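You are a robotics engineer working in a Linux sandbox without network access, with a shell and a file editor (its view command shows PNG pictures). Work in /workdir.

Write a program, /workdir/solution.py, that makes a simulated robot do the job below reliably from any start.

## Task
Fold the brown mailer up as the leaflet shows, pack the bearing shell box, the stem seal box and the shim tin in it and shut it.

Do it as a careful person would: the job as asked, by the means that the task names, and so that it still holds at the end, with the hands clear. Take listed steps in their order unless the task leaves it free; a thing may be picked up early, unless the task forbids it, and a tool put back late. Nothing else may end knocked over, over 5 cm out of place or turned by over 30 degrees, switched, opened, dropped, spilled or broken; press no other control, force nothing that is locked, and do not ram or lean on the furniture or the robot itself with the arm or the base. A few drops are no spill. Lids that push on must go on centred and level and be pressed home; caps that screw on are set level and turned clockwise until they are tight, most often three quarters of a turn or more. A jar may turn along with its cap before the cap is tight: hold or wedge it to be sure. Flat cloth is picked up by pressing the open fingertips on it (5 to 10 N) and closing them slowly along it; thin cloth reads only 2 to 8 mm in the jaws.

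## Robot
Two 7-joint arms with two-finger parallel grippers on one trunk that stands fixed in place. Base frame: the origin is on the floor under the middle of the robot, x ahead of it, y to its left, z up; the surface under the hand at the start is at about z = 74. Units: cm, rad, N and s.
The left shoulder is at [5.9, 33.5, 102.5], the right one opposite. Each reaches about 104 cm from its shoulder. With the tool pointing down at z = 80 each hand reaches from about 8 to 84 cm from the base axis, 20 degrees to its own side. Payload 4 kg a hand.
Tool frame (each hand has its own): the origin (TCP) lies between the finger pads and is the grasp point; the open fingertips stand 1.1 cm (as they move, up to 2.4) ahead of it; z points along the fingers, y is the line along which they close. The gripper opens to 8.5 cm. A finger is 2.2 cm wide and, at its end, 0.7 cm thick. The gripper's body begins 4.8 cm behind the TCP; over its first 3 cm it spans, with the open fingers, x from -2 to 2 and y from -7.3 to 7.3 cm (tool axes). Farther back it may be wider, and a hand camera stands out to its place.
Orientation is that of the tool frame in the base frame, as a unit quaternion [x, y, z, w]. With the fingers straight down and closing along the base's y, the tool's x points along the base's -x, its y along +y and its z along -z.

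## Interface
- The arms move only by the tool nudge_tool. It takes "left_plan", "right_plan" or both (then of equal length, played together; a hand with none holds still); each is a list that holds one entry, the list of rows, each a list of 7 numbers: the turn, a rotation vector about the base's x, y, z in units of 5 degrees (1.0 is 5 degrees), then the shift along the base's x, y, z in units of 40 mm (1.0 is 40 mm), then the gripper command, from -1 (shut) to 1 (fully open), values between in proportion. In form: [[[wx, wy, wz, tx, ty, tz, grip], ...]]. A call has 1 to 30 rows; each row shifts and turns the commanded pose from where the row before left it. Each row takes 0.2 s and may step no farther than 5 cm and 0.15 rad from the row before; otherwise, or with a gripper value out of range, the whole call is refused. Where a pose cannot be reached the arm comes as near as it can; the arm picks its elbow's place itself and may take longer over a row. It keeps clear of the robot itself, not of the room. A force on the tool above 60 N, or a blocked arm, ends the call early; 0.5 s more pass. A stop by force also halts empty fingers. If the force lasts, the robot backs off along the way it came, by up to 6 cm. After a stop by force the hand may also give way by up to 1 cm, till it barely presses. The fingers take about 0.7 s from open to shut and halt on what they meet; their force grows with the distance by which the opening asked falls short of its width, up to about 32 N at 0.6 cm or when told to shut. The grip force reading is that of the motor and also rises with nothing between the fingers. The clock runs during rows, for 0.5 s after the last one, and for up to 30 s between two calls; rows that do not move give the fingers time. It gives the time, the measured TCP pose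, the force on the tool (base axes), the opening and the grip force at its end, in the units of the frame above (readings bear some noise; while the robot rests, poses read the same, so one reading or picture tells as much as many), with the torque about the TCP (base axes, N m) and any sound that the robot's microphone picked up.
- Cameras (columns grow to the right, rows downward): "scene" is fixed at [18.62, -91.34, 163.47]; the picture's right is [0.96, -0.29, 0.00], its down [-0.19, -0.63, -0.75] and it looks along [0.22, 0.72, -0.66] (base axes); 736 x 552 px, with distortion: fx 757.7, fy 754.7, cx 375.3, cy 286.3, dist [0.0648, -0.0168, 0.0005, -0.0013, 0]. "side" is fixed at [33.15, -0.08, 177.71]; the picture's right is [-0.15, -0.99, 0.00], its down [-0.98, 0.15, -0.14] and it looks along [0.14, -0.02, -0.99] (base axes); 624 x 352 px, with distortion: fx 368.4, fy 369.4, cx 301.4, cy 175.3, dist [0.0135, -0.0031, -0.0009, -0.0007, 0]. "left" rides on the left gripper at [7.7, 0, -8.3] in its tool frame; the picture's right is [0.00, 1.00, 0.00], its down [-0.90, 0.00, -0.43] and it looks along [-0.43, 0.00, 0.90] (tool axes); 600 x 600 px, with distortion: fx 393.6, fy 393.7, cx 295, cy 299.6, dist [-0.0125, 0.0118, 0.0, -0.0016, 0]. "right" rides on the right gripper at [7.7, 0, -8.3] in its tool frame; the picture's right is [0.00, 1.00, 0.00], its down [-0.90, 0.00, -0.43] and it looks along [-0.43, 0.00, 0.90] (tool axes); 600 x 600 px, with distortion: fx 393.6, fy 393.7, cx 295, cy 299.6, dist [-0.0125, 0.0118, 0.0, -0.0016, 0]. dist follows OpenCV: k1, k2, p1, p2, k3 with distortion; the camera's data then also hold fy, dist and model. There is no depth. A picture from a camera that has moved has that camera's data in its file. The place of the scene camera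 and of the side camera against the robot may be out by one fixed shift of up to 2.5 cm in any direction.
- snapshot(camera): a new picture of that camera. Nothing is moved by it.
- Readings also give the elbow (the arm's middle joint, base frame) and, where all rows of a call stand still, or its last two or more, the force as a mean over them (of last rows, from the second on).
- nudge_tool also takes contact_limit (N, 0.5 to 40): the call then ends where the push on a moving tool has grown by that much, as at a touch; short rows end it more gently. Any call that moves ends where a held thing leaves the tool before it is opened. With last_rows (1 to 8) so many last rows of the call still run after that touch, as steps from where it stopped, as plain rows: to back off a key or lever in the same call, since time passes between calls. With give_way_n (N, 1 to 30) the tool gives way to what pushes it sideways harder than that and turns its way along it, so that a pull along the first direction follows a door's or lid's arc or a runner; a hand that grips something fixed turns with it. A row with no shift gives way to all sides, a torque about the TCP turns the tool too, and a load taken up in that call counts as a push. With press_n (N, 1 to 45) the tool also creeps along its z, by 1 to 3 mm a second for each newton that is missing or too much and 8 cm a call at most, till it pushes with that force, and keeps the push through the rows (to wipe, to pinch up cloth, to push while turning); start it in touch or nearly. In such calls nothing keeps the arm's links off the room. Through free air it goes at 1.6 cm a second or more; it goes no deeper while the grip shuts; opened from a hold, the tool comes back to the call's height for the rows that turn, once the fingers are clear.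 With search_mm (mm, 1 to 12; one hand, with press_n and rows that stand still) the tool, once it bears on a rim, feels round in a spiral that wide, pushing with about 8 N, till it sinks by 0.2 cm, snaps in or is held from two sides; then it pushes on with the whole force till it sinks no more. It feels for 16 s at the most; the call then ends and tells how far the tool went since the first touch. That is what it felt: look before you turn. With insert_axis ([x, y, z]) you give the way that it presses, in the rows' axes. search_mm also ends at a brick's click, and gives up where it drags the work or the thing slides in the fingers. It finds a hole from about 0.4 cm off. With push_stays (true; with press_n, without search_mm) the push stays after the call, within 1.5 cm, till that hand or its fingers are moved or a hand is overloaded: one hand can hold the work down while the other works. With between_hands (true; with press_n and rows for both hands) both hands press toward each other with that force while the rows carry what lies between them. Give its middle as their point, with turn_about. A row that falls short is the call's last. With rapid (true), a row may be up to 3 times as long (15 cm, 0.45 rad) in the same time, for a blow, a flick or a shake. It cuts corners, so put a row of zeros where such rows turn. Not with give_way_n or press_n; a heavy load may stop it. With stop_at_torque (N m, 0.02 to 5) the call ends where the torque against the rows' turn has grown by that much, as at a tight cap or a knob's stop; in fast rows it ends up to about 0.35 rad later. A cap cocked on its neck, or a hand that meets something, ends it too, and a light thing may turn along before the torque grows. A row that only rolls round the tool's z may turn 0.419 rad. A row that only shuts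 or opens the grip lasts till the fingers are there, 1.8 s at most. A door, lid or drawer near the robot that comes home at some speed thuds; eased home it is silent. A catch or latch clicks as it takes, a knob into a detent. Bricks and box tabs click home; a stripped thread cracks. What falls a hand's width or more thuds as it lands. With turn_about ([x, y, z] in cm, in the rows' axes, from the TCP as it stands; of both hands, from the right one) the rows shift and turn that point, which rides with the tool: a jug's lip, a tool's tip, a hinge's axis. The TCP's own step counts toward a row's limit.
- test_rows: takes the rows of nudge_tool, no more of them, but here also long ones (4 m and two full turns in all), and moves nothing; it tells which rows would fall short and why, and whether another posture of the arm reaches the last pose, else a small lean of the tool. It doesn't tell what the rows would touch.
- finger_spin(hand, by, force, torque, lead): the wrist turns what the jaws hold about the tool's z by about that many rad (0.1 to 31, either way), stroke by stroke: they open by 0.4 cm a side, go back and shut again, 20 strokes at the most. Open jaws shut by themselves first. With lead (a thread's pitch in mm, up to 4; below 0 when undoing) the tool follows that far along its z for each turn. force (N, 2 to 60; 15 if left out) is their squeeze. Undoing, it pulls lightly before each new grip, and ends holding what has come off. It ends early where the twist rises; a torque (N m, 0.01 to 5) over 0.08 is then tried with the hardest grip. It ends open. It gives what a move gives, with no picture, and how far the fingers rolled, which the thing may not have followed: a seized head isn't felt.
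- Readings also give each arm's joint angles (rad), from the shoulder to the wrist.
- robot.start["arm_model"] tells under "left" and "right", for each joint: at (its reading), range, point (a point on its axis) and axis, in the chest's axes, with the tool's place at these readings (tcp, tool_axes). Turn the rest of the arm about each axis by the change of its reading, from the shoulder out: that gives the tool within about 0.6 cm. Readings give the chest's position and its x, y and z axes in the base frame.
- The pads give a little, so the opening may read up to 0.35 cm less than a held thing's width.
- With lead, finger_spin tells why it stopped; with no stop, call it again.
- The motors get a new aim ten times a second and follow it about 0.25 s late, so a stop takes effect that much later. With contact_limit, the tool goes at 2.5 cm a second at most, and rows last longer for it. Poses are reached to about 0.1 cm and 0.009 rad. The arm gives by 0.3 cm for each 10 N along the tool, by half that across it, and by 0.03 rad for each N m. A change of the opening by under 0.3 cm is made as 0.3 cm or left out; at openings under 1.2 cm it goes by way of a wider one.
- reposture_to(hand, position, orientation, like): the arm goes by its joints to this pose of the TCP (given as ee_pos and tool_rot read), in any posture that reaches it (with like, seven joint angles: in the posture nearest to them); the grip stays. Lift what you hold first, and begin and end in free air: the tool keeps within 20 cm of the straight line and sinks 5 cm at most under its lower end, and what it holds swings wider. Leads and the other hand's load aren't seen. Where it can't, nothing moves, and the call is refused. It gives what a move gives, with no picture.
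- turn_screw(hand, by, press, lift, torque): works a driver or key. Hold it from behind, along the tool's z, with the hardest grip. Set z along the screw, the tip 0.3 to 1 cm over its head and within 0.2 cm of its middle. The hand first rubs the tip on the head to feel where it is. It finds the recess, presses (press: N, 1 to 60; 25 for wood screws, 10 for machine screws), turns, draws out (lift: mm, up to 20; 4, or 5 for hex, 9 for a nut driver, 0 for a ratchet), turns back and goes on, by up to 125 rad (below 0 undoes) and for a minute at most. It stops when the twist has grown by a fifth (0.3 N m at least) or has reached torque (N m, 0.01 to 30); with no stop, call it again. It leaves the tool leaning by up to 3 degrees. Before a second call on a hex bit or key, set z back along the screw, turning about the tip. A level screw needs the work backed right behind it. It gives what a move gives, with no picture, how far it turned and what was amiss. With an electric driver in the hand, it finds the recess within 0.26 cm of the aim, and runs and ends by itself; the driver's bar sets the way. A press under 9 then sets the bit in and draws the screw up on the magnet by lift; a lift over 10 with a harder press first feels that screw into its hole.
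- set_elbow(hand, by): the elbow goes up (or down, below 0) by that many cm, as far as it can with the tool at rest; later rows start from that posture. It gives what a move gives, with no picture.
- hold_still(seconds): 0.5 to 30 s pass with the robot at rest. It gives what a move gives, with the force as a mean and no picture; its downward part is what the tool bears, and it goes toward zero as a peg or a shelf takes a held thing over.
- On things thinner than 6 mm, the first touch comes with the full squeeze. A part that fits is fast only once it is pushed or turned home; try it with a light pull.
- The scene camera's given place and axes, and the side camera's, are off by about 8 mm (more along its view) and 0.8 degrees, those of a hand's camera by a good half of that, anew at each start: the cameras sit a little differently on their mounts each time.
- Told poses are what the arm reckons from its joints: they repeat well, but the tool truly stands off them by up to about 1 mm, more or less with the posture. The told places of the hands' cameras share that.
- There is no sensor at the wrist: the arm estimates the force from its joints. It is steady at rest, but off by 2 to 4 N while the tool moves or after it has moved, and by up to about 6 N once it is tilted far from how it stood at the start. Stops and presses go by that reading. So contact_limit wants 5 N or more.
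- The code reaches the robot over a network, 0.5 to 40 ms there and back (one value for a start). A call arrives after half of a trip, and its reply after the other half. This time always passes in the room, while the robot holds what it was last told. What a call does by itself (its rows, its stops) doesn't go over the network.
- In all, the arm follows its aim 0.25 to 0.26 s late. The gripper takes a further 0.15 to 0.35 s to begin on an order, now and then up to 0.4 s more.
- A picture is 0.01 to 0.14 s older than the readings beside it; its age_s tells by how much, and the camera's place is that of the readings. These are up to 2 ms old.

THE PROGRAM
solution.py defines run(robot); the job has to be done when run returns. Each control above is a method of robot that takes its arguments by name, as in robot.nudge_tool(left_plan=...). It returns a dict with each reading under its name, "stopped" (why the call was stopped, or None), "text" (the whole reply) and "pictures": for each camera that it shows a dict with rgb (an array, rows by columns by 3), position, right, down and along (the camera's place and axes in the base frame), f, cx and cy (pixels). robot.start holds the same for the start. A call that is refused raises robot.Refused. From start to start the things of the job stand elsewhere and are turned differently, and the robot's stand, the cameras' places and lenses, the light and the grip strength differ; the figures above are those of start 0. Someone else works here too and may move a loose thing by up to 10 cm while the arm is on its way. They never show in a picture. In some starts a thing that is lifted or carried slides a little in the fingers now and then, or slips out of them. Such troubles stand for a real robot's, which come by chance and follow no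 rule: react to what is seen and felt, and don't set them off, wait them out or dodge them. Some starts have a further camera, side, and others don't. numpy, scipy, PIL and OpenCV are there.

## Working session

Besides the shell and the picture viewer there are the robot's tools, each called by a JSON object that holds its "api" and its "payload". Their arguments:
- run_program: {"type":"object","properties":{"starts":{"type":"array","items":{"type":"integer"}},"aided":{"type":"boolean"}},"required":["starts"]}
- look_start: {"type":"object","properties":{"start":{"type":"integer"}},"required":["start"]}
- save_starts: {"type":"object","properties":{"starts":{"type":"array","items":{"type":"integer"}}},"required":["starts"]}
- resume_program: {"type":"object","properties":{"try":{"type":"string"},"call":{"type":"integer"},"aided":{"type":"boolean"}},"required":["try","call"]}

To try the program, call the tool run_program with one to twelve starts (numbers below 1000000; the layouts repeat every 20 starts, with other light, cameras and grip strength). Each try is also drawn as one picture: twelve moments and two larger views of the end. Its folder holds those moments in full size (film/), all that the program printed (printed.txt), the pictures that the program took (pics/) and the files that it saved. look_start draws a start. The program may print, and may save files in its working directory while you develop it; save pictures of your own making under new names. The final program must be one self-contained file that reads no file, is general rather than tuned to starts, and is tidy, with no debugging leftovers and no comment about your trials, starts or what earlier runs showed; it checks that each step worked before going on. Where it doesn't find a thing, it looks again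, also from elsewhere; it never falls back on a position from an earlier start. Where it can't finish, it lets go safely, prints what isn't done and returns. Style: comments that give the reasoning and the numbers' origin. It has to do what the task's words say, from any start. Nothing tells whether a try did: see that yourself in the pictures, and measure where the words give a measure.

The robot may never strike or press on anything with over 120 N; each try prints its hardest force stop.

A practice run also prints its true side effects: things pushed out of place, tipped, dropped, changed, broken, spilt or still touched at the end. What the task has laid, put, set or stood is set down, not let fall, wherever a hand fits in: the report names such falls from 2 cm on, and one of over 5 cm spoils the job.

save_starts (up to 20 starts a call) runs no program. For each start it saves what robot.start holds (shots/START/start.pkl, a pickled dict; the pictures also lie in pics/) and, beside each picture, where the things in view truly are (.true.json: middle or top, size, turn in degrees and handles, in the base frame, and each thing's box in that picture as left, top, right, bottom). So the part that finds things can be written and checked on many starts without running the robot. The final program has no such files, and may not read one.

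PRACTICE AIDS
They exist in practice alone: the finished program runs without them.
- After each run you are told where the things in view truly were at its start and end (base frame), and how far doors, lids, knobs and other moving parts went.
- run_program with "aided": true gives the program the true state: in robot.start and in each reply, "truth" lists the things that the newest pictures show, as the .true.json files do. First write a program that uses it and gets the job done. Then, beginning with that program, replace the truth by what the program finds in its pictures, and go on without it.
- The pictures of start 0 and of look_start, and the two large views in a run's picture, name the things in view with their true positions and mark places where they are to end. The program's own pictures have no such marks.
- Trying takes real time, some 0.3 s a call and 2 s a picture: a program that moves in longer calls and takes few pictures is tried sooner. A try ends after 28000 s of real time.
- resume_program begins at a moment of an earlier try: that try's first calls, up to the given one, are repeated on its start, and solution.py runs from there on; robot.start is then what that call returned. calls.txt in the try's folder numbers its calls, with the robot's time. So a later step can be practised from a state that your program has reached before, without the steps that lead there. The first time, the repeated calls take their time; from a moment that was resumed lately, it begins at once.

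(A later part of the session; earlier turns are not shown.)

```bash
cd /workdir; sed -n 1,520p solution.py
```

```text
"""Folds the brown mailer, packs the two boxes and the tin in it and shuts it.

The order is the leaflet's: front and back wall, ears, side walls up, side walls rolled in till their
tabs click home, then the packing, the tuck flap and the lid's wings, and last the lid.

Creased card springs back to about 0.58 of the deepest angle at which it was held for a few seconds.
So a panel that has to stand upright by itself is bent to some 145 to 160 degrees. One hand folds while
the other holds the mailer, mostly by its front wall.

Everything is found with the hands' cameras: a model of the mailer, stiff panels on creases, is laid on
the card in the pictures after every step, which gives its place and shows whether the step has held.

Lengths are in cm, angles in degrees and forces in N.
"""
import re
from contextlib import suppress
from functools import partial

import cv2
import numpy as np
from scipy.spatial.transform import Rotation

LEFT, RIGHT = 1, -1              # a hand is named by the sign of y on its side
NAME = {LEFT: 'left', RIGHT: 'right'}
TABLE = 74.0                     # the height of the table's top
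TIP = 2.41                       # the shut fingertips stand this far ahead of the TCP
SHUT, OPEN = 0.0, 8.5            # openings of the jaws
CARD = .3                        # the card's thickness
X, Y, Z = np.eye(3)


class Failed(Exception):
    """A step could not be done or did not hold."""


# -------------------------------------------------------------------- poses and moves

def vec(*v):
    return np.array(v, float)


def sin(deg):
    return np.sin(np.radians(deg))


def cos(deg):
    return np.cos(np.radians(deg))


def turn(axis, deg):
    return Rotation.from_rotvec(np.radians(deg) * np.asarray(axis, float)).as_matrix()


def leaning(lean_x, lean_y):
    return Rotation.from_rotvec(np.radians([-lean_y, lean_x, 0])).as_matrix()


def attitude(yaw, lean_x=0.0, lean_y=0.0):
    """Tool axes of a hand that points down, is turned by yaw (0: its camera faces the robot)
    and then leans its wrist by so many degrees towards +x and +y."""
    return leaning(lean_x, lean_y) @ turn(Z, yaw) @ np.diag([-1.0, 1.0, -1.0])


def attitude_angles(axes, hand):
    """Inverse of attitude(). The wrist's range is a full turn about 130 degrees inwards."""
    up = -axes[:, 2]
    flat = max(np.hypot(up[0], up[1]), 1e-9)
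    lean = np.degrees(np.arctan2(flat, up[2])) * up[:2] / flat
    camera = leaning(*lean).T @ axes[:, 0]
    yaw = np.degrees(np.arctan2(-camera[1], -camera[0]))
    return vec((yaw - 130 * hand + 180) % 360 - 180 + 130 * hand, *lean)


class Pose:
    """Where the shut fingertips are (or would be), the tool's axes and the jaws' opening."""

    def __init__(self, tip, axes, gap=SHUT):
        self.tip, self.axes, self.gap = np.array(tip, float), axes, gap

    def shifted(self, by):
        return Pose(self.tip + by, self.axes, self.gap)

    def backed(self, by):
        return self.shifted(-by * self.axes[:, 2])

    def opened(self, gap):
        return Pose(self.tip, self.axes, gap)

    def turned(self, point, axis, deg):
        rot = turn(axis, deg)
        return Pose(point + rot @ (self.tip - point), rot @ self.axes, self.gap)

    def mirrored(self, hand):
        """Poses are written for the left hand; this gives them for the hand asked."""
        flip = np.diag([1.0, hand, 1.0])
        return Pose(flip @ self.tip, flip @ self.axes @ flip, self.gap)


def pose(x, y, z, yaw=0.0, lean_x=0.0, lean_y=0.0, gap=SHUT):
    return Pose((x, y, z), attitude(yaw, lean_x, lean_y), gap)


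class Frame:
    """A place on the table: origin on the table top, turned by yaw about the vertical."""

    def __init__(self, x, y, yaw, z=TABLE):
        self.origin, self.yaw, self.rot = vec(x, y, z), yaw, turn(Z, yaw)

    def point(self, p):
        return self.origin + np.asarray(p, float) @ self.rot.T

    def local(self, p):
        return (np.asarray(p, float) - self.origin) @ self.rot

    def __call__(self, p, hand=LEFT):
        """A pose that is given in this frame and for the left hand, in the base frame and for that hand."""
        p = p.mirrored(hand)
        return Pose(self.point(p.tip), self.rot @ p.axes, p.gap)


# Corners of the shut fingertips in tool axes: 2.2 by 1.5 cm at the end, 2.7 thick from 0.6 cm up.
TIP_CORNERS = np.array([(x, s * y, z) for x in (-1.1, 1.1) for s in (-1, 1) for y, z in ((.75, 0), (1.35, -.6))])


def touching(point, normal, axes):
    """The pose at which the shut fingertips just touch a card whose middle plane passes through point."""
    return Pose(point + normal * (CARD / 2 + np.max(-TIP_CORNERS @ axes.T @ normal)), axes)


def astride(point, normal, axes, across, stop=None):
    """One finger touches the card at point. The other, which lies from it in the direction across,
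    is opened till its pad is at stop along that direction."""
    corners = np.vstack([TIP_CORNERS, [(-1.1, 0, 0), (1.1, 0, 0)]]) @ axes.T
    finger = corners[corners @ across < .1 + 1.1 * abs(axes[:, 0] @ across)]
    tip = point + normal * (CARD / 2 + np.max(-finger @ normal))
    gap = 0.0 if stop is None else stop - tip @ across
    return Pose(tip + gap / 2 * across, axes, gap).backed(-shortening(gap))


def shortening(gap):
    """The fingers swing on links, so their tips draw back as they open: 1.3 cm when fully open."""
    return 1.3 * (gap / OPEN) ** 2.5


def from_shoulder(hand, point):
    return point - vec(5.9, 33.5 * hand, 102.5)


def bearing(hand, point):
    out = from_shoulder(hand, point)
    return np.degrees(np.arctan2(out[1], out[0]))


def stretch(hand, p):
    """From the shoulder to the wrist, which is 33.4 cm behind the fingertips. By the arm's model this can
    be between 27 and 73 cm."""
    return np.linalg.norm(from_shoulder(hand, p.backed(33.4).tip))


def within_reach(hand, p, limit=70):
    """A pose in free air, drawn towards the shoulder if the arm would have to stretch farther than limit."""
    while stretch(hand, p) > limit:
        p = p.shifted(-turn(Z, bearing(hand, p.tip)) @ X)
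    return p


class Arms:
    """Turns lists of poses into rows for nudge_tool and keeps track of what was commanded."""

    def __init__(self, robot):
        self.robot, self.reply = robot, robot.start
        self.heard = ''
        self.holding = {}        # for a hand that holds something, that thing's width
        self.aim = {hand: self.measured(hand) for hand in NAME}

    def read(self, hand, what):
        return np.array(self.reply[NAME[hand] + '_' + what], float)

    def gap(self, hand):
        return float(self.read(hand, 'finger_gap'))

    def measured(self, hand, gap=None):
        axes = Rotation.from_quat(self.read(hand, 'tool_rot')).as_matrix()
        if gap is None:
            gap = min(OPEN, self.gap(hand)) if self.gap(hand) > .6 else SHUT
        return Pose(self.read(hand, 'ee_pos') + TIP * axes[:, 2], axes, gap)

    def rows(self, plans, step, swing):
        """Cuts the legs between the poses into rows; gives them and the pose that each ends at."""
        rows, ends = {hand: [] for hand in plans}, {hand: [self.aim[hand]] for hand in plans}
        for i in range(max(len(plan) for plan in plans.values())):
            legs = {}
            for hand, plan in plans.items():
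                goal = plan[min(i, len(plan) - 1)]
                start, end = (np.r_[p.tip, attitude_angles(p.axes, hand)] for p in (ends[hand][-1], goal))
                legs[hand] = start, end - start, goal.gap
            count = max(max(np.linalg.norm(d[:3]) / step, np.linalg.norm(d[3:]) / swing) for _, d, _ in legs.values())
            count = max(1, int(np.ceil(count - 1e-6)))
            for hand, (start, change, gap) in legs.items():
                for k in range(1, count + 1):
                    old, new = ends[hand][-1], pose(*(start + change * k / count), gap)
                    spin = Rotation.from_matrix(new.axes @ old.axes.T).as_rotvec()
                    shift = new.backed(TIP).tip - old.backed(TIP).tip
                    grip = np.clip(2 * gap / OPEN - 1, -1, 1)
                    rows[hand].append(np.r_[np.degrees(spin) / 5, shift / 4, grip].tolist())
                    ends[hand].append(new)
        return rows, {hand: poses[1:] for hand, poses in ends.items()}

    def move(self, plans, step=3.0, swing=6.0, **options):
        """Takes each hand through its poses, all in step, at most step cm and swing degrees a row (0.2 s).
        Yaw and lean together turn the tool by up to 1.4 x swing, hence 6 for a row's limit of 0.15 rad.
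        Returns whether the move was cut short by a touch."""
        grazed = 0
        while plans:
            rows, ends = self.rows(plans, step, swing)
            done = min(30, *(len(r) for r in rows.values()))
            try:
                self.reply = self.robot.nudge_tool(
                    **{NAME[hand] + '_plan': [rows[hand][:done]] for hand in plans}, **options)
            except self.robot.Refused as why:
                raise Failed('a move was refused: %s' % why)
            self.heard += ' '.join(re.findall(r'heard: (.*)', self.reply['text']))
            stop = self.reply['stopped'] or ''
            short = re.search(r'out of reach[^(]*?row (\d+)', self.reply['text'])
            for hand in plans:
                self.aim[hand] = ends[hand][done - 1]
                if stop or short or 'press_n' in options:
                    self.aim[hand] = self.measured(hand, self.aim[hand].gap)
            if short:
                # A row or two that graze a joint's limit do no harm; more means that the path is barred.
                done, grazed = int(short.group(1)), grazed + 1
                if grazed > 3:
                    raise Failed('a pose was out of reach')
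            elif 'left the tool' in stop:
                # This is also told of jaws that open after being shut on themselves, so the opening decides.
                self.check_holds()
                row = re.search(r'row (\d+)', stop)
                done = int(row.group(1)) if row else done
            elif stop and 'contact_limit' in options:
                return True
            elif stop:
                raise Failed('a move was stopped: ' + stop)
            plans = {hand: poses[done:] for hand, poses in ends.items() if poses[done:]}
        self.check_holds()
        return False

    def check_holds(self):
        for hand, width in list(self.holding.items()):
            if self.gap(hand) < max(width / 2, width - .6):
                del self.holding[hand]
                raise Failed('the %s hand lost what it held' % NAME[hand])

    def go(self, hand, *poses, **options):
        return self.move({hand: list(poses)}, **options)

    def grip(self, hand, gap):
        """Four rows at rest and the call's last 0.5 s cover the fingers' delay and their travel."""
        self.holding.pop(hand, None)
        self.go(hand, *[self.aim[hand].opened(gap)] * 4)

    def take(self, hand, width):
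        """Shuts the fingers and tells whether they have something of this width between them."""
        self.grip(hand, SHUT)
        if abs(self.gap(hand) - width) < min(.6, width / 2):
            self.holding[hand] = width
        return hand in self.holding

    def press(self, hand, newtons):
        """Bears down and keeps doing so while the other hand works."""
        self.go(hand, *[self.aim[hand]] * 4, press_n=newtons, push_stays=True)

    def wait(self, seconds):
        self.reply = self.robot.hold_still(seconds=seconds)

    def unwind(self, hand, p):
        """Goes to p by the joints: elbow up and out, the wrist wound so that it can turn inwards."""
        try:
            self.reply = self.robot.reposture_to(
                hand=NAME[hand], position=p.backed(TIP).tip.tolist(),
                orientation=Rotation.from_matrix(p.axes).as_quat().tolist(),
                like=[-.35, .45, -.85, 1.5, .35, 1.35, 2.6])
        except self.robot.Refused:
            print('The %s arm keeps the posture that it has.' % NAME[hand])
        self.aim[hand] = self.measured(hand, self.aim[hand].gap)


# -------------------------------------------------------------------- the mailer's model

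# The mailer's own frame has its origin under the floor's middle, x towards the lid and y to the left.
# All its sizes are measured on the flat blank, from crease to crease and along its outline.
HALF_X, HALF_Y = 6.15, 10.32     # the floor's creases
WALL = 6.92                      # from a floor crease to the wall's top
TOP = .69                        # the strip between a side's outer and inner wall


def side(part, hand):
    return NAME[hand] + ' ' + part


def mirrored(outline):
    return outline + [(x, -y) for x, y in reversed(outline)]


def panels():
    """Each panel of the flat blank: its name, the panel that it hangs on, the way out from their
    crease, and its convex outline, which begins on that crease."""
    rim = HALF_X + WALL
    yield 'floor', None, X, mirrored([(-HALF_X, HALF_Y), (HALF_X, HALF_Y)])
    yield 'front', 'floor', -X, mirrored([(-HALF_X, 10), (-rim, 10)])
    yield 'back', 'floor', X, mirrored([(HALF_X, 10), (rim, 10)])
    yield 'lid', 'back', X, mirrored([(rim, 9.2), (25.02, 9.2)])
    yield 'flap', 'lid', X, mirrored([(25.02, 8.75), (29.4, 8.75), (30.8, 8.1), (31.35, 6.7)])
    ear = np.array([(6.5, 10), (6.5, 15.75), (11.3, 15.75), (12.67, 13.3), (12.85, 10)])
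    wing = [(13.3, 9.2), (13.6, 10.5), (14.9, 12.5), (16.5, 13.9), (18.4, 15.22), (22.3, 15.22), (24.45, 9.2)]

    def strip(y, length, half, half_end):
        return [(half, y), (half_end, y + length), (-half_end, y + length), (-half, y)]

    for hand in NAME:
        for name, parent, outline in (
                ('front ear', 'front', ear * (-1, 1)), ('back ear', 'back', ear), ('wing', 'lid', wing),
                ('outer', 'floor', strip(HALF_Y, WALL, 6.3, 6.3)),
                ('top', side('outer', hand), strip(HALF_Y + WALL, TOP, 6, 6)),
                ('inner', side('top', hand), strip(HALF_Y + WALL + TOP, 6.76, 5.87, 5.58))):
            yield side(name, hand), parent, hand * Y, np.array(outline) * (1, hand)


class Blank:
    """The mailer as stiff panels on creases. A state is x, y, yaw and then the creases' angles."""

    def __init__(self):
        self.names, parents, outward, outlines = zip(*panels())
        self.creases = self.names[1:]
        self.parents = [self.names.index(p) for p in parents[1:]]
        self.axes = np.cross(outward[1:], Z)
        outlines = [np.c_[o, np.full(len(o), CARD / 2)] for o in outlines]
        self.hinges = np.array([o[0] for o in outlines[1:]])
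        self.corners = self.both_faces(outlines)
        self.cuts = np.cumsum([len(o) for o in outlines])[:-1]
        # Points a centimetre apart along every edge, each with a neighbour that gives the edge's direction.
        marks, ahead = [], []
        for outline in outlines:
            steps = [(a + (b - a) * (k + .5) / n, (b - a) / np.linalg.norm(b - a))
                     for a, b in zip(outline, np.roll(outline, -1, 0))
                     for n in [int(round(np.linalg.norm(b - a)))] for k in range(n)]
            marks.append(np.array([p for p, _ in steps]))
            ahead.append(np.array([p + .2 * d for p, d in steps]))
        self.marks, self.ahead = self.both_faces(marks), self.both_faces(ahead)

    @staticmethod
    def both_faces(points):
        panel = np.repeat(np.arange(len(points)), [len(p) for p in points])
        return panel, np.vstack(points)[:, None] + np.array([-Z, Z]) * CARD / 2

    def placed(self, state, *sets):
        """Where sets of the flat blank's points are in the base frame when it is folded to this state."""
        rots, shifts = [turn(Z, state[2])], [vec(*state[:2], TABLE)]
        folds = Rotation.from_rotvec(self.axes * np.radians(state[3:])[:, None]).as_matrix()
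        for parent, hinge, fold in zip(self.parents, self.hinges, folds):
            rots.append(rots[parent] @ fold)
            shifts.append(shifts[parent] + rots[parent] @ (hinge - fold @ hinge))
        rots, shifts = np.array(rots), np.array(shifts)
        return [points @ rots[panel].transpose(0, 2, 1) + shifts[panel, None] for panel, points in sets]

    def cover(self, pixels, shape, scale=1):
        """The mask of the mailer whose corners lie at these pixels, in a picture made smaller by scale."""
        mask = np.zeros(shape, np.uint8)
        for corners in np.split(((pixels + .5) / scale - .5) * 16, self.cuts):
            cv2.fillConvexPoly(mask, cv2.convexHull(corners.reshape(-1, 2).astype(np.int32)), 1, shift=4)
        return mask


# -------------------------------------------------------------------- pictures

def cuboid(*ranges):
    return np.array(np.meshgrid(*ranges)).reshape(3, -1).T


def sample(picture, pixels):
    """The picture's values between its pixels; NaN outside."""
    u, v = np.moveaxis(pixels.astype(np.float32), -1, 0)
    return cv2.remap(picture, u, v, cv2.INTER_LINEAR, borderValue=np.nan)


# What a hand hides, in its tool axes from the shut fingertips: fingers, links, body with camera, wrist.
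HAND_PARTS = [cuboid((-1.4, 1.4), (-3.3, 3.3), (.3, -6)), cuboid((-2.2, 2.2), (-7, 7), (-5, -12)),
              cuboid((-6.5, 10), (-4.8, 4.8), (-10.5, -21)), cuboid((-5, 5), (-5, 5), (-20, -38))]


class View:
    """A picture of a hand's camera. mount is that camera's error on its hand: a turn in degrees and a
    shift in cm, in its own axes; all views of a camera share the one array."""
    SCALE = 4                    # coarse searches work on pictures that are smaller by this much

    def __init__(self, picture, mount, own, other):
        # The blur and the 4 counts keep the grain of dark pixels from passing for colour.
        self.rgb = cv2.GaussianBlur(picture['rgb'].astype(np.float32), (0, 0), .8) + 4
        self.position = np.array(picture['position'], float)
        self.axes = np.array([picture[axis] for axis in ('right', 'down', 'along')], float)
        self.focal, self.centre = vec(picture['f'], picture['fy']), vec(picture['cx'], picture['cy'])
        self.dist, self.mount, self.own, self.other = np.array(picture['dist'], float), mount, own, other
        self.hidden = self.bright = self.paints = self.tan = self.votes = None

    def camera(self):
        axes = Rotation.from_rotvec(np.radians(self.mount[:3])).as_matrix().T @ self.axes
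        return self.position + self.mount[3:] @ self.axes, axes

    def project(self, points):
        position, axes = self.camera()
        q = (points - position) @ axes.T
        p = q[..., :2] / np.maximum(q[..., 2:], 1)
        k1, k2, p1, p2, _ = self.dist
        r2 = np.minimum((p ** 2).sum(-1, keepdims=True), 2)
        tangential = 2 * p * np.clip(p @ vec(p2, p1), -.01, .01)[..., None] + r2 * vec(p2, p1)
        return (p * (1 + k1 * r2 + k2 * r2 ** 2) + tangential) * self.focal + self.centre

    def develop(self, white):
        """Sorts the pixels by their colour against that of the table, which takes out the camera's cast.
        The black fingers and the other hand tell nothing about what is behind them."""
        colour = self.rgb / white
        red, green, blue = np.moveaxis(np.log(colour), -1, 0)
        hidden = (colour.max(2) < .2).astype(np.uint8)
        pads = cuboid((-1.3, 1.3), (-1.2 - self.own.gap / 2, 1.2 + self.own.gap / 2), (.4, -5))
        for hand, parts in ((self.own, [pads] * (self.own.gap < 1)), (self.other, HAND_PARTS)):
            for part in parts:
                corners = hand.tip + part @ hand.axes.T
                if ((corners - self.position) @ self.axes[2]).min() > 2:
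                    cv2.fillConvexPoly(hidden, cv2.convexHull(self.project(corners).astype(np.int32)), 1)
        self.hidden, self.bright = hidden > 0, green
        # Table, floor and card, lit or shaded, lie on the line warm = 0.65 x sunny; the paints lie off it.
        warm, sunny = red - green, green - blue
        self.paints = {name: np.clip((off - .12) / .15, 0, 1) * ~self.hidden for name, off in (
            ('red', np.minimum(warm - .7 * sunny, warm)),
            ('yellow', np.minimum(sunny - 1.8 * warm - .08, 4 * warm + .3)),
            ('blue', np.minimum(-warm - sunny, -2 * sunny)))}
        # Card has log(red / blue) of 0.42 and more, the table 0, its chipped edge and the floor under 0.3.
        unknown = self.hidden | (sum(self.paints.values()) > .5)
        unknown = cv2.dilate(unknown.astype(np.uint8), np.ones((3, 3))) > 0
        self.tan = np.where(unknown, np.nan, np.clip(red - blue, 0, .5)).astype(np.float32)
        votes = np.where(unknown, 0, np.clip((red - blue - .32) / .06, -1, 1)).astype(np.float32)
        self.votes = cv2.resize(votes, None, fx=1 / self.SCALE, fy=1 / self.SCALE, interpolation=cv2.INTER_AREA)
        return self


def climb(score, state, steps, degrees):
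    """Shifts and turns (so many degrees for each cm) a state that begins with x, y, yaw while its score grows."""
    best = score(state)
    for step in steps:
        moves = np.eye(3, len(state)) * vec(step, step, degrees * step)[:, None]
        for _ in range(10):
            value, trial = max(((score(state + m), state + m) for m in (*moves, *-moves)), key=lambda t: t[0])
            if value <= best:
                break
            best, state = value, trial
    return best, state


class Fit:
    """Lays the model of the mailer on the card that some views show."""

    def __init__(self, blank, views):
        self.blank, self.views = blank, views

    def overlap(self, state):
        """Card pixels less other pixels that the model covers."""
        corners, = self.blank.placed(state, self.blank.corners)
        return sum(float((v.votes * self.blank.cover(v.project(corners), v.votes.shape, v.SCALE)).sum())
                   for v in self.views)

    def slide(self, state, steps=(3, 1.5, .7, .3)):
        return climb(self.overlap, state, steps, 3)

    def anywhere(self, state):
        """The best place for the mailer in this shape, from a grid over all that the hands can reach."""
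        grid = [np.r_[place, state[3:]] for place in cuboid(range(34, 65, 6), range(-28, 29, 8), range(-45, 46, 15))]
        return max((self.slide(s) for s in sorted(grid, key=self.overlap)[-3:]), key=lambda t: t[0])[1]

    def swing(self, state, index, expected):
        """Tries a crease at all angles. Where the views don't tell, it stays as expected."""
        trials = [np.r_[state[:index], angle, state[index + 1:]] for angle in (expected, *range(0, 101, 10))]
        return max(trials, key=lambda s: self.overlap(s) - .25 * abs(s[index] - expected))

    def rim(self, view, state, reach):
        """The marks on the model's outline for which the picture has an edge of card within reach pixels:
        their numbers, faces, outward normals and edges, and how many marks were in plain view."""
        blank = self.blank
        corners, marks, ahead = map(view.project, blank.placed(state, blank.corners, blank.marks, blank.ahead))
        along = (ahead - marks).mean(1)
        normal = along[:, ::-1] * (1, -1) / np.maximum(np.linalg.norm(along, axis=1, keepdims=True), 1e-6)
        middles = np.array([c.mean((0, 1)) for c in np.split(corners, blank.cuts)])[blank.marks[0]]
        normal *= np.where(((marks.mean(1) - middles) * normal).sum(1) < 0, -1, 1)[:, None]
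        # Of the card's two faces, the one that reaches farther out in the picture makes the outline.
        face = (marks * normal[:, None]).sum(2).argmax(1)
        at = marks[np.arange(len(face)), face]
        covered = blank.cover(corners, view.tan.shape).astype(np.float32)
        free = sample(covered, at[:, None] + normal[:, None] * vec(2, 4, 6)[:, None]).max(1) < .3
        # An edge is a step from card to table along the normal, each side averaged over 3 pixels.
        offsets = np.arange(-reach - 3, reach + 3.1, .5)
        profile = sample(view.tan, at[:, None] + normal[:, None] * offsets[:, None])
        mean = np.lib.stride_tricks.sliding_window_view(profile, 6, axis=1).mean(2)
        inner, outer, offsets = mean[:, :-7], mean[:, 7:], offsets[6:-6]
        plain = free & np.isfinite((inner - outer)[:, len(offsets) // 2])
        step = np.where((inner > .3) & (outer < .32), np.nan_to_num(inner - outer), 0)
        best = (step * (1 - .4 * abs(offsets) / reach)).argmax(1)
        peak = step[np.arange(len(best)), best]
        weight = np.maximum(step - .6 * peak[:, None], 0) * (abs(offsets - offsets[best, None]) <= 2) + 1e-9
        edge = at + normal * ((weight @ offsets) / weight.sum(1))[:, None]
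        good = np.flatnonzero(plain & (peak > .17))
        return good, face[good], normal[good], edge[good], plain.sum()

    def refine(self, state, prior, spread, mounts=()):
        """Gauss-Newton on the distances between outline and edges, with the state drawn towards prior.
        Mounts that are given are corrected too. Returns the state and the share of the outline that fits."""
        count = len(state)
        values, prior = np.r_[state, np.ravel(mounts)], np.r_[prior, np.zeros(6 * len(mounts))]
        # A hand's camera sits off its told place by about 0.5 degrees and 0.5 cm.
        spread = np.r_[spread, np.tile([.6] * 3 + [.5] * 3, len(mounts))]

        def misses(values, rims):
            for mount, part in zip(mounts, values[count:].reshape(-1, 6)):
```

```bash
cd /workdir; sed -n 520,1000p solution.py
```

```text
            for mount, part in zip(mounts, values[count:].reshape(-1, 6)):
                mount[:] = part
            marks, = self.blank.placed(values[:count], self.blank.marks)
            return np.concatenate([((view.project(marks[good, face]) - edge) * normal).sum(1)
                                   for view, (good, face, normal, edge, _) in zip(self.views, rims)])

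        for reach in (14, 10, 7, 5, 4, 3, 3):
            rims = [self.rim(view, values[:count], reach) for view in self.views]
            miss = misses(values, rims)
            slopes = np.array([misses(values + d, rims) - miss for d in np.eye(len(values)) * .01]).T / .01
            change = np.zeros(len(values))
            for _ in range(4):
                # Neighbouring marks err alike, so each counts as if it were good to only 2 pixels.
                weight = 1 / (1 + ((miss + slopes @ change) / (reach / 3)) ** 2) / 2 ** 2
                change = np.linalg.solve(slopes.T * weight @ slopes + np.diag(spread ** -2.0),
                                         (prior - values) / spread ** 2 - slopes.T @ (weight * miss))
            values = values + change
        miss = misses(values, rims)
        return values[:count], (abs(miss) < 1.5).sum() / max(sum(r[4] for r in rims), 40)


def on_table(view, picture, xs, ys, height=0.0):
    """A picture of the view seen from above, with a row for each x; NaN where the table is not in view."""
    points = np.stack(np.broadcast_arrays(xs[:, None], ys, TABLE + height), -1)
    position, axes = view.camera()
    values = sample(picture.astype(np.float32), view.project(points))
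    return np.where((points - position) @ axes[2] > 10, values, np.nan)


def table_edge(views):
    """The x of the table's near edge: where the dark floor most often gives way to the bright top."""
    xs, steps = np.arange(12, 60, .1), 0
    for view in views:
        bright = np.where(view.tan < .32, view.bright, np.where(view.bright < -.7, -.7, np.nan))
        bright = on_table(view, bright, xs, np.arange(-60., 60))
        step = np.where(bright[6:] > -.45, np.clip(bright[6:] - bright[:-6], 0, .6), 0)
        steps = steps + np.nansum(step, 1)
    near = np.maximum(steps - .6 * steps.max(), 0) * (abs(np.arange(len(steps)) - steps.argmax()) < 8)
    return near @ xs[3:-3] / near.sum()


class Item:
    """A thing to pack: its paint and size, its place in the mailer, and how the hand leans and how far
    from its middle it takes it."""

    def __init__(self, name, paint, size, slot, lean, offset=0.0):
        self.name, self.paint, self.size = name, paint, vec(*size)
        self.slot, self.lean, self.offset = slot, lean, offset
        self.round = size[0] == size[1]
        self.radius = size[0] / 2 if self.round else np.hypot(*size[:2]) / 2
        self.corners = cuboid((-.5, .5), (-.5, .5), (0, 1)) * size
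        if self.round:
            # The tin's lid is its upper half, and wider than the rest.
            self.corners = size * np.array([(cos(a) / 2, sin(a) / 2, z) for a in range(0, 360, 18) for z in (.5, 1)])
        self.at = None           # where it was last seen

    def evidence(self, view, around):
        """For the part of the picture near that point: its corner, how much each pixel is painted like
        this thing, and its vote. The boxes' labels are white, so what outshines the table counts too, and
        in the mailer whatever is not card."""
        reach = view.project(around + cuboid((-8, 8), (-8, 8), (0, 2)))
        low, high = np.clip([reach.min(0), reach.max(0)], 0, view.tan.shape[::-1]).astype(int)
        part = np.s_[low[1]:high[1], low[0]:high[0]]
        paint, bright, tan = view.paints[self.paint][part], view.bright[part], view.tan[part]
        ground = bright[np.isfinite(tan)]
        if paint.sum() < 30 or not ground.size:
            return None
        label = tan < .36
        if around[2] == TABLE:
            label = np.clip((bright - np.percentile(ground, 60) - .1) / .1, 0, 1) * (tan < .25)
        votes = np.maximum(paint, .7 * label * (not self.round)) - .25
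        return view, low, paint, np.where(view.hidden[part], 0, votes)

    def covered(self, state, view, low, picture):
        """The sum of a picture's values within the thing's outline, and that outline's area."""
        outline = cv2.convexHull(((view.project(Frame(*state).point(self.corners)) - low) * 16).astype(np.int32))
        mask = cv2.fillConvexPoly(np.zeros(picture.shape, np.uint8), outline, 1, shift=4)
        return picture[mask > 0].sum(), cv2.contourArea(outline) / 16 ** 2

    def fit(self, views, around):
        """Lays the thing's outline on what the views show near that point; None if too little of it shows."""
        seen = [e for e in (self.evidence(view, around) for view in views) if e]

        def score(state):
            return sum(self.covered(state, view, low, votes)[0] for view, low, _, votes in seen)

        yaws, degrees = ([0], 0) if self.round else ([0, 45, 90, 135], 10)
        rough = [climb(score, vec(*around[:2], yaw, around[2]), (1, .5), degrees) for yaw in yaws]
        _, state = climb(score, max(rough, key=lambda t: t[0])[1], (.5, .25, .12, .06), degrees)
        shares = [np.divide(*self.covered(state, view, low, paint)) for view, low, paint, _ in seen]
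        return Frame(*state) if max(shares, default=0) > .15 else None


MAP = np.arange(15., 120), np.arange(-75., 76)      # the x and y of the table's map, a cell for each cm
CELLS = np.stack(np.broadcast_arrays(MAP[0][:, None], MAP[1], TABLE), -1)


def table_map(views, test, edge):
    """The cells that pass the test in a third of the views that show them, without specks and small holes."""
    shown = np.array([on_table(view, np.where(view.hidden, np.nan, test(view)), *MAP) for view in views])
    passed = (3 * np.nansum(shown, 0) > np.isfinite(shown).sum(0)) & (CELLS[..., 0] > edge)
    passed = cv2.morphologyEx(passed.astype(np.uint8), cv2.MORPH_OPEN, np.ones((3, 3)))
    return cv2.morphologyEx(passed, cv2.MORPH_CLOSE, np.ones((9, 9)))


class Sight:
    """What the hands' cameras have shown: the mailer, its creases, the things to pack and the table."""

    def __init__(self, robot, arms):
        self.robot, self.arms, self.blank = robot, arms, Blank()
        self.mounts, self.whites = {hand: np.zeros(6) for hand in NAME}, {}
        self.box = self.edge = self.bare = self.top = None
        self.angles = dict.fromkeys(self.blank.creases, 0.0)
        self.gathered = []
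        # The boxes go to the far corners, the hand leaning away from the lid; the lid's wings leave them
        # 8.8 cm to either side. That is 7 cm between them, too little for the tin and both fingers, so the
        # tin is held short of its middle and set down where one finger is in front of the shorter box.
        self.items = [Item('bearing shell box', 'red', (8.5, 4.6, 1.7), (1.2, -6), -15),
                      Item('stem seal box', 'blue', (7, 5, 1.7), (2.1, 5.8), -15),
                      Item('shim tin', 'yellow', (5.3, 5.3, 1.6), (-2.1, .35), -5, offset=.8)]

    def snapshot(self, hand):
        picture = self.robot.snapshot(camera=NAME[hand])['pictures'][NAME[hand]]
        return View(picture, self.mounts[hand], self.arms.measured(hand), self.arms.measured(-hand))

    def view(self, hand):
        return self.snapshot(hand).develop(self.whites[hand])

    def state(self, **angles):
        return np.r_[self.box.origin[:2], self.box.yaw, [*{**self.angles, **angles}.values()]]

    def adopt(self, state, creases=()):
        self.box = Frame(*state[:3])
        self.angles.update({c: angle for c, angle in zip(self.blank.creases, state[3:]) if c in creases})

    def gather(self):
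        self.gathered.append({hand: self.snapshot(hand) for hand in NAME})

    def surveyed(self):
        return [view.develop(self.whites[hand]) for pair in self.gathered for hand, view in pair.items()]

    def find_blank(self):
        """Takes each camera's white from the grey table, the brighter part of what it shows above the
        fingers, and finds the flat blank roughly."""
        for hand in NAME:
            pixels = np.vstack([pair[hand].rgb[:340:4, ::4].reshape(-1, 3) for pair in self.gathered])
            grey = (pixels[:, 1] > np.percentile(pixels[:, 1], 45)) & (abs(np.log(pixels[:, 0] / pixels[:, 2])) < .33)
            self.whites[hand] = np.median(pixels[grey], 0)
        self.adopt(Fit(self.blank, self.surveyed()).anywhere(np.zeros(3 + len(self.angles))))

    def calibrate(self):
        """Fits the flat blank and both cameras' mounts to all the views gathered; tells whether they agree."""
        fit, state = Fit(self.blank, self.surveyed()), self.state()
        state, share = fit.refine(state, state, np.r_[10, 10, 20, [.3] * len(self.angles)], list(self.mounts.values()))
        self.adopt(state)
        self.edge = table_edge(fit.views)
        self.bare = table_map(fit.views, lambda v: (v.tan < .12) & (v.bright > -.4), self.edge)
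        self.top = table_map(fit.views, lambda v: (v.tan < .12) & (v.bright > -.4) | (v.tan > .36), self.edge)
        for item in self.items:
            self.locate(item, fit.views)
        return share > .7

    def follow(self, hands, expected):
        """Finds the mailer anew, and tells whether the model fits. expected names the creases that
        were worked on and where they should now be."""
        fit = Fit(self.blank, [self.view(hand) for hand in hands])
        hoped = self.state(**expected)

        def settle(state, creases):
            # A crease that is left alone keeps its angle to within some 3 degrees.
            free = [3 + self.blank.creases.index(crease) for crease in creases]
            for index in free:
                state = fit.swing(state, index, hoped[index])
            _, state = fit.slide(state, (1.5, .7, .3))
            spread = np.r_[10, 10, 20, [3.0] * len(self.angles)]
            spread[free] = 10
            state, share = fit.refine(state, state, spread)
            return share, state, creases

        _, near = max(fit.slide(hoped), fit.slide(self.state()), key=lambda t: t[0])
        share, state, creases = settle(near, expected)
        if share < .65:
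            # Either the mailer is far from where it was, or some other crease has given way.
            others = settle(fit.anywhere(state), expected), settle(state, self.blank.creases)
            share, state, creases = max((share + .05, state, creases), *others, key=lambda t: t[0])
        if share > .5:
            self.adopt(state, creases)
        return share > .5

    def locate(self, item, views):
        """Looks for the thing where most of its paint lies on the table; tells whether it is there."""
        paint = np.nansum([on_table(view, view.paints[item.paint], *MAP, 1.2) for view in views], 0)
        paint = cv2.blur(paint, (5, 5)) * cv2.erode(self.top, np.ones((3, 3)))
        if item.at:
            # It may have been moved by 10 cm; paint that is farther off has to be much plainer to count.
            paint *= np.interp(np.linalg.norm(CELLS - item.at.origin, axis=2), (12, 30), (1, .2))
        around = CELLS.reshape(-1, 3)[paint.argmax()]
        at = item.fit(views, around + CARD * Z * self.inside(around)) if paint.max() > .08 else None
        item.at = at or item.at
        return at is not None

    def inside(self, point):
        return bool((abs(self.box.local(point)[:2]) < (HALF_X, HALF_Y)).all())

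    def bare_spots(self):
        """Places with 6 cm of bare table around them, well short of the leaflet behind the blank."""
        return CELLS[(cv2.erode(self.bare, np.ones((13, 13))) > 0) & (CELLS[..., 0] < self.box.origin[0] + 25)]

    def spot(self, item, *hands):
        views = [self.view(hand) for hand in hands]
        found = self.locate(item, views)
        return found

    def in_hand(self, item, hand):
        """The thing's paint as it shows between the fingers; NaN where it is too dark to tell."""
        view = self.view(hand)
        return np.where(view.hidden, np.nan, view.paints[item.paint])[200:, 150:450]

    def has_slid(self, item, hand, before):
        """The camera rides with the fingers, so what they hold fast keeps its place in the picture.
        Shifting shadows change up to a fifth of the paint; a slide of a centimetre changes over a third."""
        now = self.in_hand(item, hand)
        return np.nansum(np.minimum(before, now)) < .65 * np.nansum(np.maximum(before, now))


# -------------------------------------------------------------------- where the fingers meet the card

def way(angle):
    """The direction in the x-z plane at this angle above +x."""
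    return vec(cos(angle), 0, sin(angle))


def distance_to(p, x_range, half_y):
    return np.hypot(max(x_range[0] - p[0], p[0] - x_range[1], 0), max(abs(p[1]) - half_y, 0))


def room_at_lid(p):
    """How far a thing at p, in the mailer's frame, is from being too near the open lid and its wings:
    the camera of a hand that leans juts out by 13.5 cm."""
    return distance_to(p, (6, 8), 15.3) - 13.5


def front_hold(y, lean, angle):
    """The fingers on both faces of the front wall, which stands at this angle, down to half its height."""
    return pose(-HALF_X, y, 3.5, 90, 0, lean).turned(vec(-HALF_X, 0, CARD / 2), Y, angle - 90)


def tipped(hold, edge, tilt):
    """The left hand's hold when it has tipped the mailer towards itself about the line y = edge."""
    return hold.turned(vec(0, edge, 0), X, -tilt)


def on_back_ear(tilt, angle):
    """The pinch on the left back ear while the blank is tipped about its right edge by tilt and the
    back wall stands at angle. The ear's own crease is bent so that the hand keeps off the table."""
    along, camera = -vec(sin(25), cos(25), 0), vec(cos(25), -sin(25), 0)
    grasp = Pose((9.8, 11.7, CARD / 2), np.c_[camera, np.cross(along, camera), along])
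    flex = np.interp(angle, (0, 50, 90, 120, 155), (0, 15, 0, -10, -36))
    return (grasp.turned(vec(0, 10, CARD / 2), X, flex).turned(vec(HALF_X, 0, CARD / 2), Y, -angle)
            .turned(vec(0, -25, 0), X, tilt))


def on_side_wall(slant, wall, roll, lean=0.0, outer=None, out=4.0):
    """One finger touches the left inner wall, out cm from its crease, when the outer wall stands at wall
    and the two creases of its top add up to roll. The other finger is opened to y = outer. The wrist
    leans outwards by lean, and by slant away from the lid."""
    def across(angle):
        return vec(0, cos(angle), sin(angle))

    axes, normal = attitude(0, -slant, lean), across(wall + roll - 90)
    point = vec(slant / 8 - 1.6, HALF_Y, CARD / 2) + WALL * across(wall) + TOP * across(wall + roll / 2)
    point += out * across(wall + roll)
    finger = touching(point, normal, axes)
    if wall + roll > 180:
        # Past level the card slopes away under the finger, and it is the pad's lower edge that bears.
        finger = Pose(point + normal * CARD / 2 + 1.1 * sin(slant) * Z, axes)
    gap = 0 if outer is None else outer - finger.tip[1]
    return finger.shifted(gap / 2 * Y).backed(-shortening(gap)).opened(gap)


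def on_rolled_wall(z, gap=SHUT, y=10.05):
    """The jaws astride the left double wall, whose middle is at y = 10.05, with their tips at height z."""
    return pose(1.5, y, z, 0, -25, 0, gap)


class Hold:
    """A way to take a thing: the width between the jaws and the hand's pose in the thing's frame."""

    def __init__(self, frame, width, lean, offset):
        self.frame, self.width = frame, width
        # A hand that reaches far out leans so much that its tips' corners need 0.9 cm above the table.
        far = lean < -20
        self.pose = pose(-offset, 0, .9 if far else .35, 0, lean, gap=min(width + 2.4, OPEN))
        self.pose = self.pose.backed(-shortening(width) * far)

    def at(self, frame=None, height=0.0):
        return (frame or self.frame)(self.pose).shifted(height * Z)


def holds_on(item, hand, far=False):
    """The ways in which the hand can take the item, the least turn of the wrist first. Far ones lean
    the hand by 35 degrees, which gains some 15 cm of reach but is no hold for packing."""
    (x, y, _), ahead = item.at.origin, bearing(hand, item.at.origin)
    if far:
        sides = [(t, w) for t, w in ((0, item.size[1]), (90, item.size[0])) if w < OPEN - 1]
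        turns = [(0 if item.round else (item.at.yaw + t - ahead + 90) % 180 - 90, w) for t, w in sides]
        # At a pinch the jaws may come somewhat askew, and turn the thing as they shut.
        holds = [Hold(Frame(x, y, ahead + part * t), w, -35, 0)
                 for part in (1, .6) for t, w in sorted(turns, key=lambda t: abs(t[0]))]
    else:
        # The wrist is wound to turn inwards only. Turned right round, the hand leans away from the robot,
        # which serves for a thing that lies very near.
        turns = (20, 90, 160) if item.round else np.arange((hand * (item.at.yaw - ahead) + 5) % 180 - 5, 265, 180)
        holds = [Hold(Frame(x, y, ahead + hand * t), item.size[1], item.lean, item.offset) for t in turns]
    return [h for h in holds if all(28 < stretch(hand, h.at(height=z)) < 71.5 for z in (0, 6))]


# -------------------------------------------------------------------- the job

CARRY = 2.8                      # things are carried low, yet clear of the others, which are 1.7 cm high
ROOM = 2.0                       # the hand is so wide that it can be only this far off the mailer's middle


class Job:
    def __init__(self, robot):
        self.arms = Arms(robot)
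        self.sight = Sight(robot, self.arms)
        self.items = self.sight.items
        self.goal = self.station = self.back_hand = self.flat_route = self.route = None      # see plan()
        self.holder = None       # the hand that has the mailer, and the pose at which it may let go
        self.astray = None       # a thing that may not be where it was last seen
        self.latched = set()     # the sides whose tabs are home

    @property
    def box(self):
        return self.sight.box

    @property
    def angles(self):
        return self.sight.angles

    # ---------------------------------------------------------------- looking and planning

    def rest(self, hand):
        """Beside the mailer and above its open lid, with the whole of it in the camera's view."""
        x, y = self.box.origin[:2] if self.box else (0, 0)
        return pose(max(x - 7, 36), y + 20 * hand, TABLE + 27, 0, 0, 22 * hand)

    def clear(self, *hands):
        self.arms.move({hand: [self.rest(hand)] for hand in hands or NAME})

    def look(self, *hands, **expected):
        """Finds the mailer from the hands' rest places or, failing that, from farther ahead."""
        hands = hands or tuple(NAME)
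        self.clear(*hands)
        if not self.sight.follow(hands, expected):
            self.look_ahead(*hands, **expected)

    def look_ahead(self, *hands, **expected):
        self.arms.move({hand: [self.rest(hand).shifted(12 * X)] for hand in hands})
        seen = self.sight.follow(hands, expected)
        self.clear(*hands)
        if not seen:
            raise Failed('the mailer does not look as it should')

    def lookouts(self):
        """Brings both hands to where they see the near and then the far half of the table."""
        y = self.box.origin[1] if self.box else 0
        for p in (pose(36, 22, TABLE + 28, 0, 5), pose(56, 28, TABLE + 28, 0, -20)):
            self.arms.move({hand: [p.mirrored(hand).shifted(y * Y)] for hand in NAME})
            yield

    def survey(self):
        """Finds the blank, the table's edge and the things. Seeing the blank also with the cameras turned
        by a quarter tells their mounts' errors apart from its own place."""
        arms, sight = self.arms, self.sight
        sight.gathered = []
        for hand in NAME:
            arms.unwind(hand, pose(46, 24 * hand, TABLE + 28))
        for _ in self.lookouts():
            sight.gather()
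        sight.find_blank()
        middle = Frame(*self.box.origin[:2], 0)
        arms.move({hand: [middle(pose(0, 17, 22, 90), hand)] for hand in NAME})
        sight.gather()
        self.clear()
        sight.gather()
        if not sight.calibrate() or not all(item.at for item in self.items):
            raise Failed('not all of them were seen')
        self.plan()

    def find(self, item):
        """Looks for a thing that is not where it was, with both hands and from several places."""
        self.clear()
        found = self.sight.spot(item, *NAME) or any(self.sight.spot(item, *NAME) for _ in self.lookouts())
        self.clear()
        if not found:
            raise Failed('the %s is nowhere to be seen' % item.name)

    def overhang_missing(self):
        """How much nearer the blank must come for a fingertip (2.2 cm) to get under its front wall."""
        return self.box.point((-HALF_X - WALL, 4 * np.sign(self.box.yaw), 0))[0] - (self.sight.edge - 2.2)

    def plan(self):
        """Chooses the hand that raises the back wall and the station, the nearest place at which both hands
        reach all their poses for that; then the goal, square and between the arms, where the rest is done."""
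        x, y, yaw = *self.box.origin[:2], self.box.yaw
        dragged = x - max(self.overhang_missing(), 0)
        arc = [on_back_ear(20, 0).backed(9).shifted(8 * Z)] + [on_back_ear(0, a) for a in range(50, 156, 15)]
        hold = front_hold(3, 0, 81)
        options = []
        for hand in NAME:
            for place in cuboid((dragged, x + 2), (y, np.clip(y, -12, 4), -4), hand * np.arange(-4, 36, 2)):
                station = Frame(*place)
                reach = [stretch(hand, station(p, hand)) for p in arc]
                # The holder needs no margin: it stands still, while the wall's arc draws the mailer along.
                reach += [stretch(-hand, p) + 4 for p in (
                    Frame(dragged, y, yaw)(hold, -hand), station(hold, -hand), station(tipped(hold, 25, 20), -hand))]
                miss = max(32 - min(reach), max(reach) - 70, 0)
                options.append((10 * miss + abs(place - (dragged, y, yaw)).sum(), hand, *place))
        _, self.back_hand, *place = min(options)
        self.station = Frame(*place)
        self.goal = Frame(max(45, self.sight.edge + 9), np.clip(y, -8, 2), 0)
        # The places that the blank sweeps, first lying flat and then with the back wall up. Bending that
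        # wall draws the mailer about 2 cm nearer and turns it by up to 9 degrees.
        marks = vec(x, y, yaw), vec(dragged, y, yaw), vec(*place)
        self.flat_route = [Frame(*p) for a, b in zip(marks, marks[1:]) for p in np.linspace(a, b, 6)]
        self.route = [Frame(*p) for drift in (vec(0, 0, 3 * self.back_hand), vec(-2, 0, -9 * self.back_hand))
                      for p in np.linspace(marks[2] + drift, vec(*self.goal.origin[:2], 0), 6)]

    # ---------------------------------------------------------------- the three things

    def hand_for(self, point):
        return LEFT if point[1] > self.box.origin[1] else RIGHT

    def pick(self, item, far=False):
        """Looks from 17 and from 6 cm above the thing, and takes it once it stays where it was seen."""
        arms, hand = self.arms, self.hand_for(item.at.origin)
        height, self.astray = 17, item
        for _ in range(8):
            holds = holds_on(item, hand, far)
            if not holds:
                break
            hold, before = holds[0], item.at
            arms.go(hand, within_reach(hand, hold.at(height=height)))
            if not self.sight.spot(item, hand):
                break
            moved = np.linalg.norm(item.at.origin - before.origin)
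            if self.latched and moved > 3 and room_at_lid(self.box.local(item.at.origin)) < 0:
                raise Failed('the %s has been moved too near the mailer' % item.name)
            if height > 6 or moved > .8:
                height = 6
                continue
            twist = 0 if item.round else (item.at.yaw - before.yaw + 90) % 180 - 90
            hold.frame = Frame(*item.at.origin[:2], hold.frame.yaw + twist)
            arms.go(hand, hold.at(height=5), hold.at(height=2))
            if not arms.go(hand, hold.at(), step=.5, contact_limit=8) and arms.take(hand, hold.width):
                return hand, hold
            arms.grip(hand, hold.pose.gap)
            arms.go(hand, arms.aim[hand].shifted(5 * Z))
            height = 17
        raise Failed('the %s could not be taken' % item.name)

    def carry(self, hand, *poses):
        self.arms.go(hand, *[p.opened(SHUT) for p in poses], step=2.5)

    def set_down(self, hand, hold, at, room):
        """Lowers the thing till it bears, and opens by room only if that is at the height of its place.
        The force reading wanders while the arm moves, so a touch that comes early is tried once more;
        if it comes again, the thing may lie on one of the others, but no higher."""
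        arms = self.arms
        for allowed in (1, 2.2):
            arms.go(hand, hold.at(at, -.1).opened(SHUT), step=.5, contact_limit=8)
            if arms.aim[hand].tip[2] < hold.at(at).tip[2] + allowed:
                return arms.grip(hand, min(hold.width + room, OPEN))
            self.carry(hand, arms.aim[hand].shifted(Z))
        raise Failed('something is in the way')

    def room_at(self, item, point):
        """How far the thing would be, at that point, from being in the way of the blank (its side walls, its
        length with the ears, that with the back wall up) or too near the open lid."""
```

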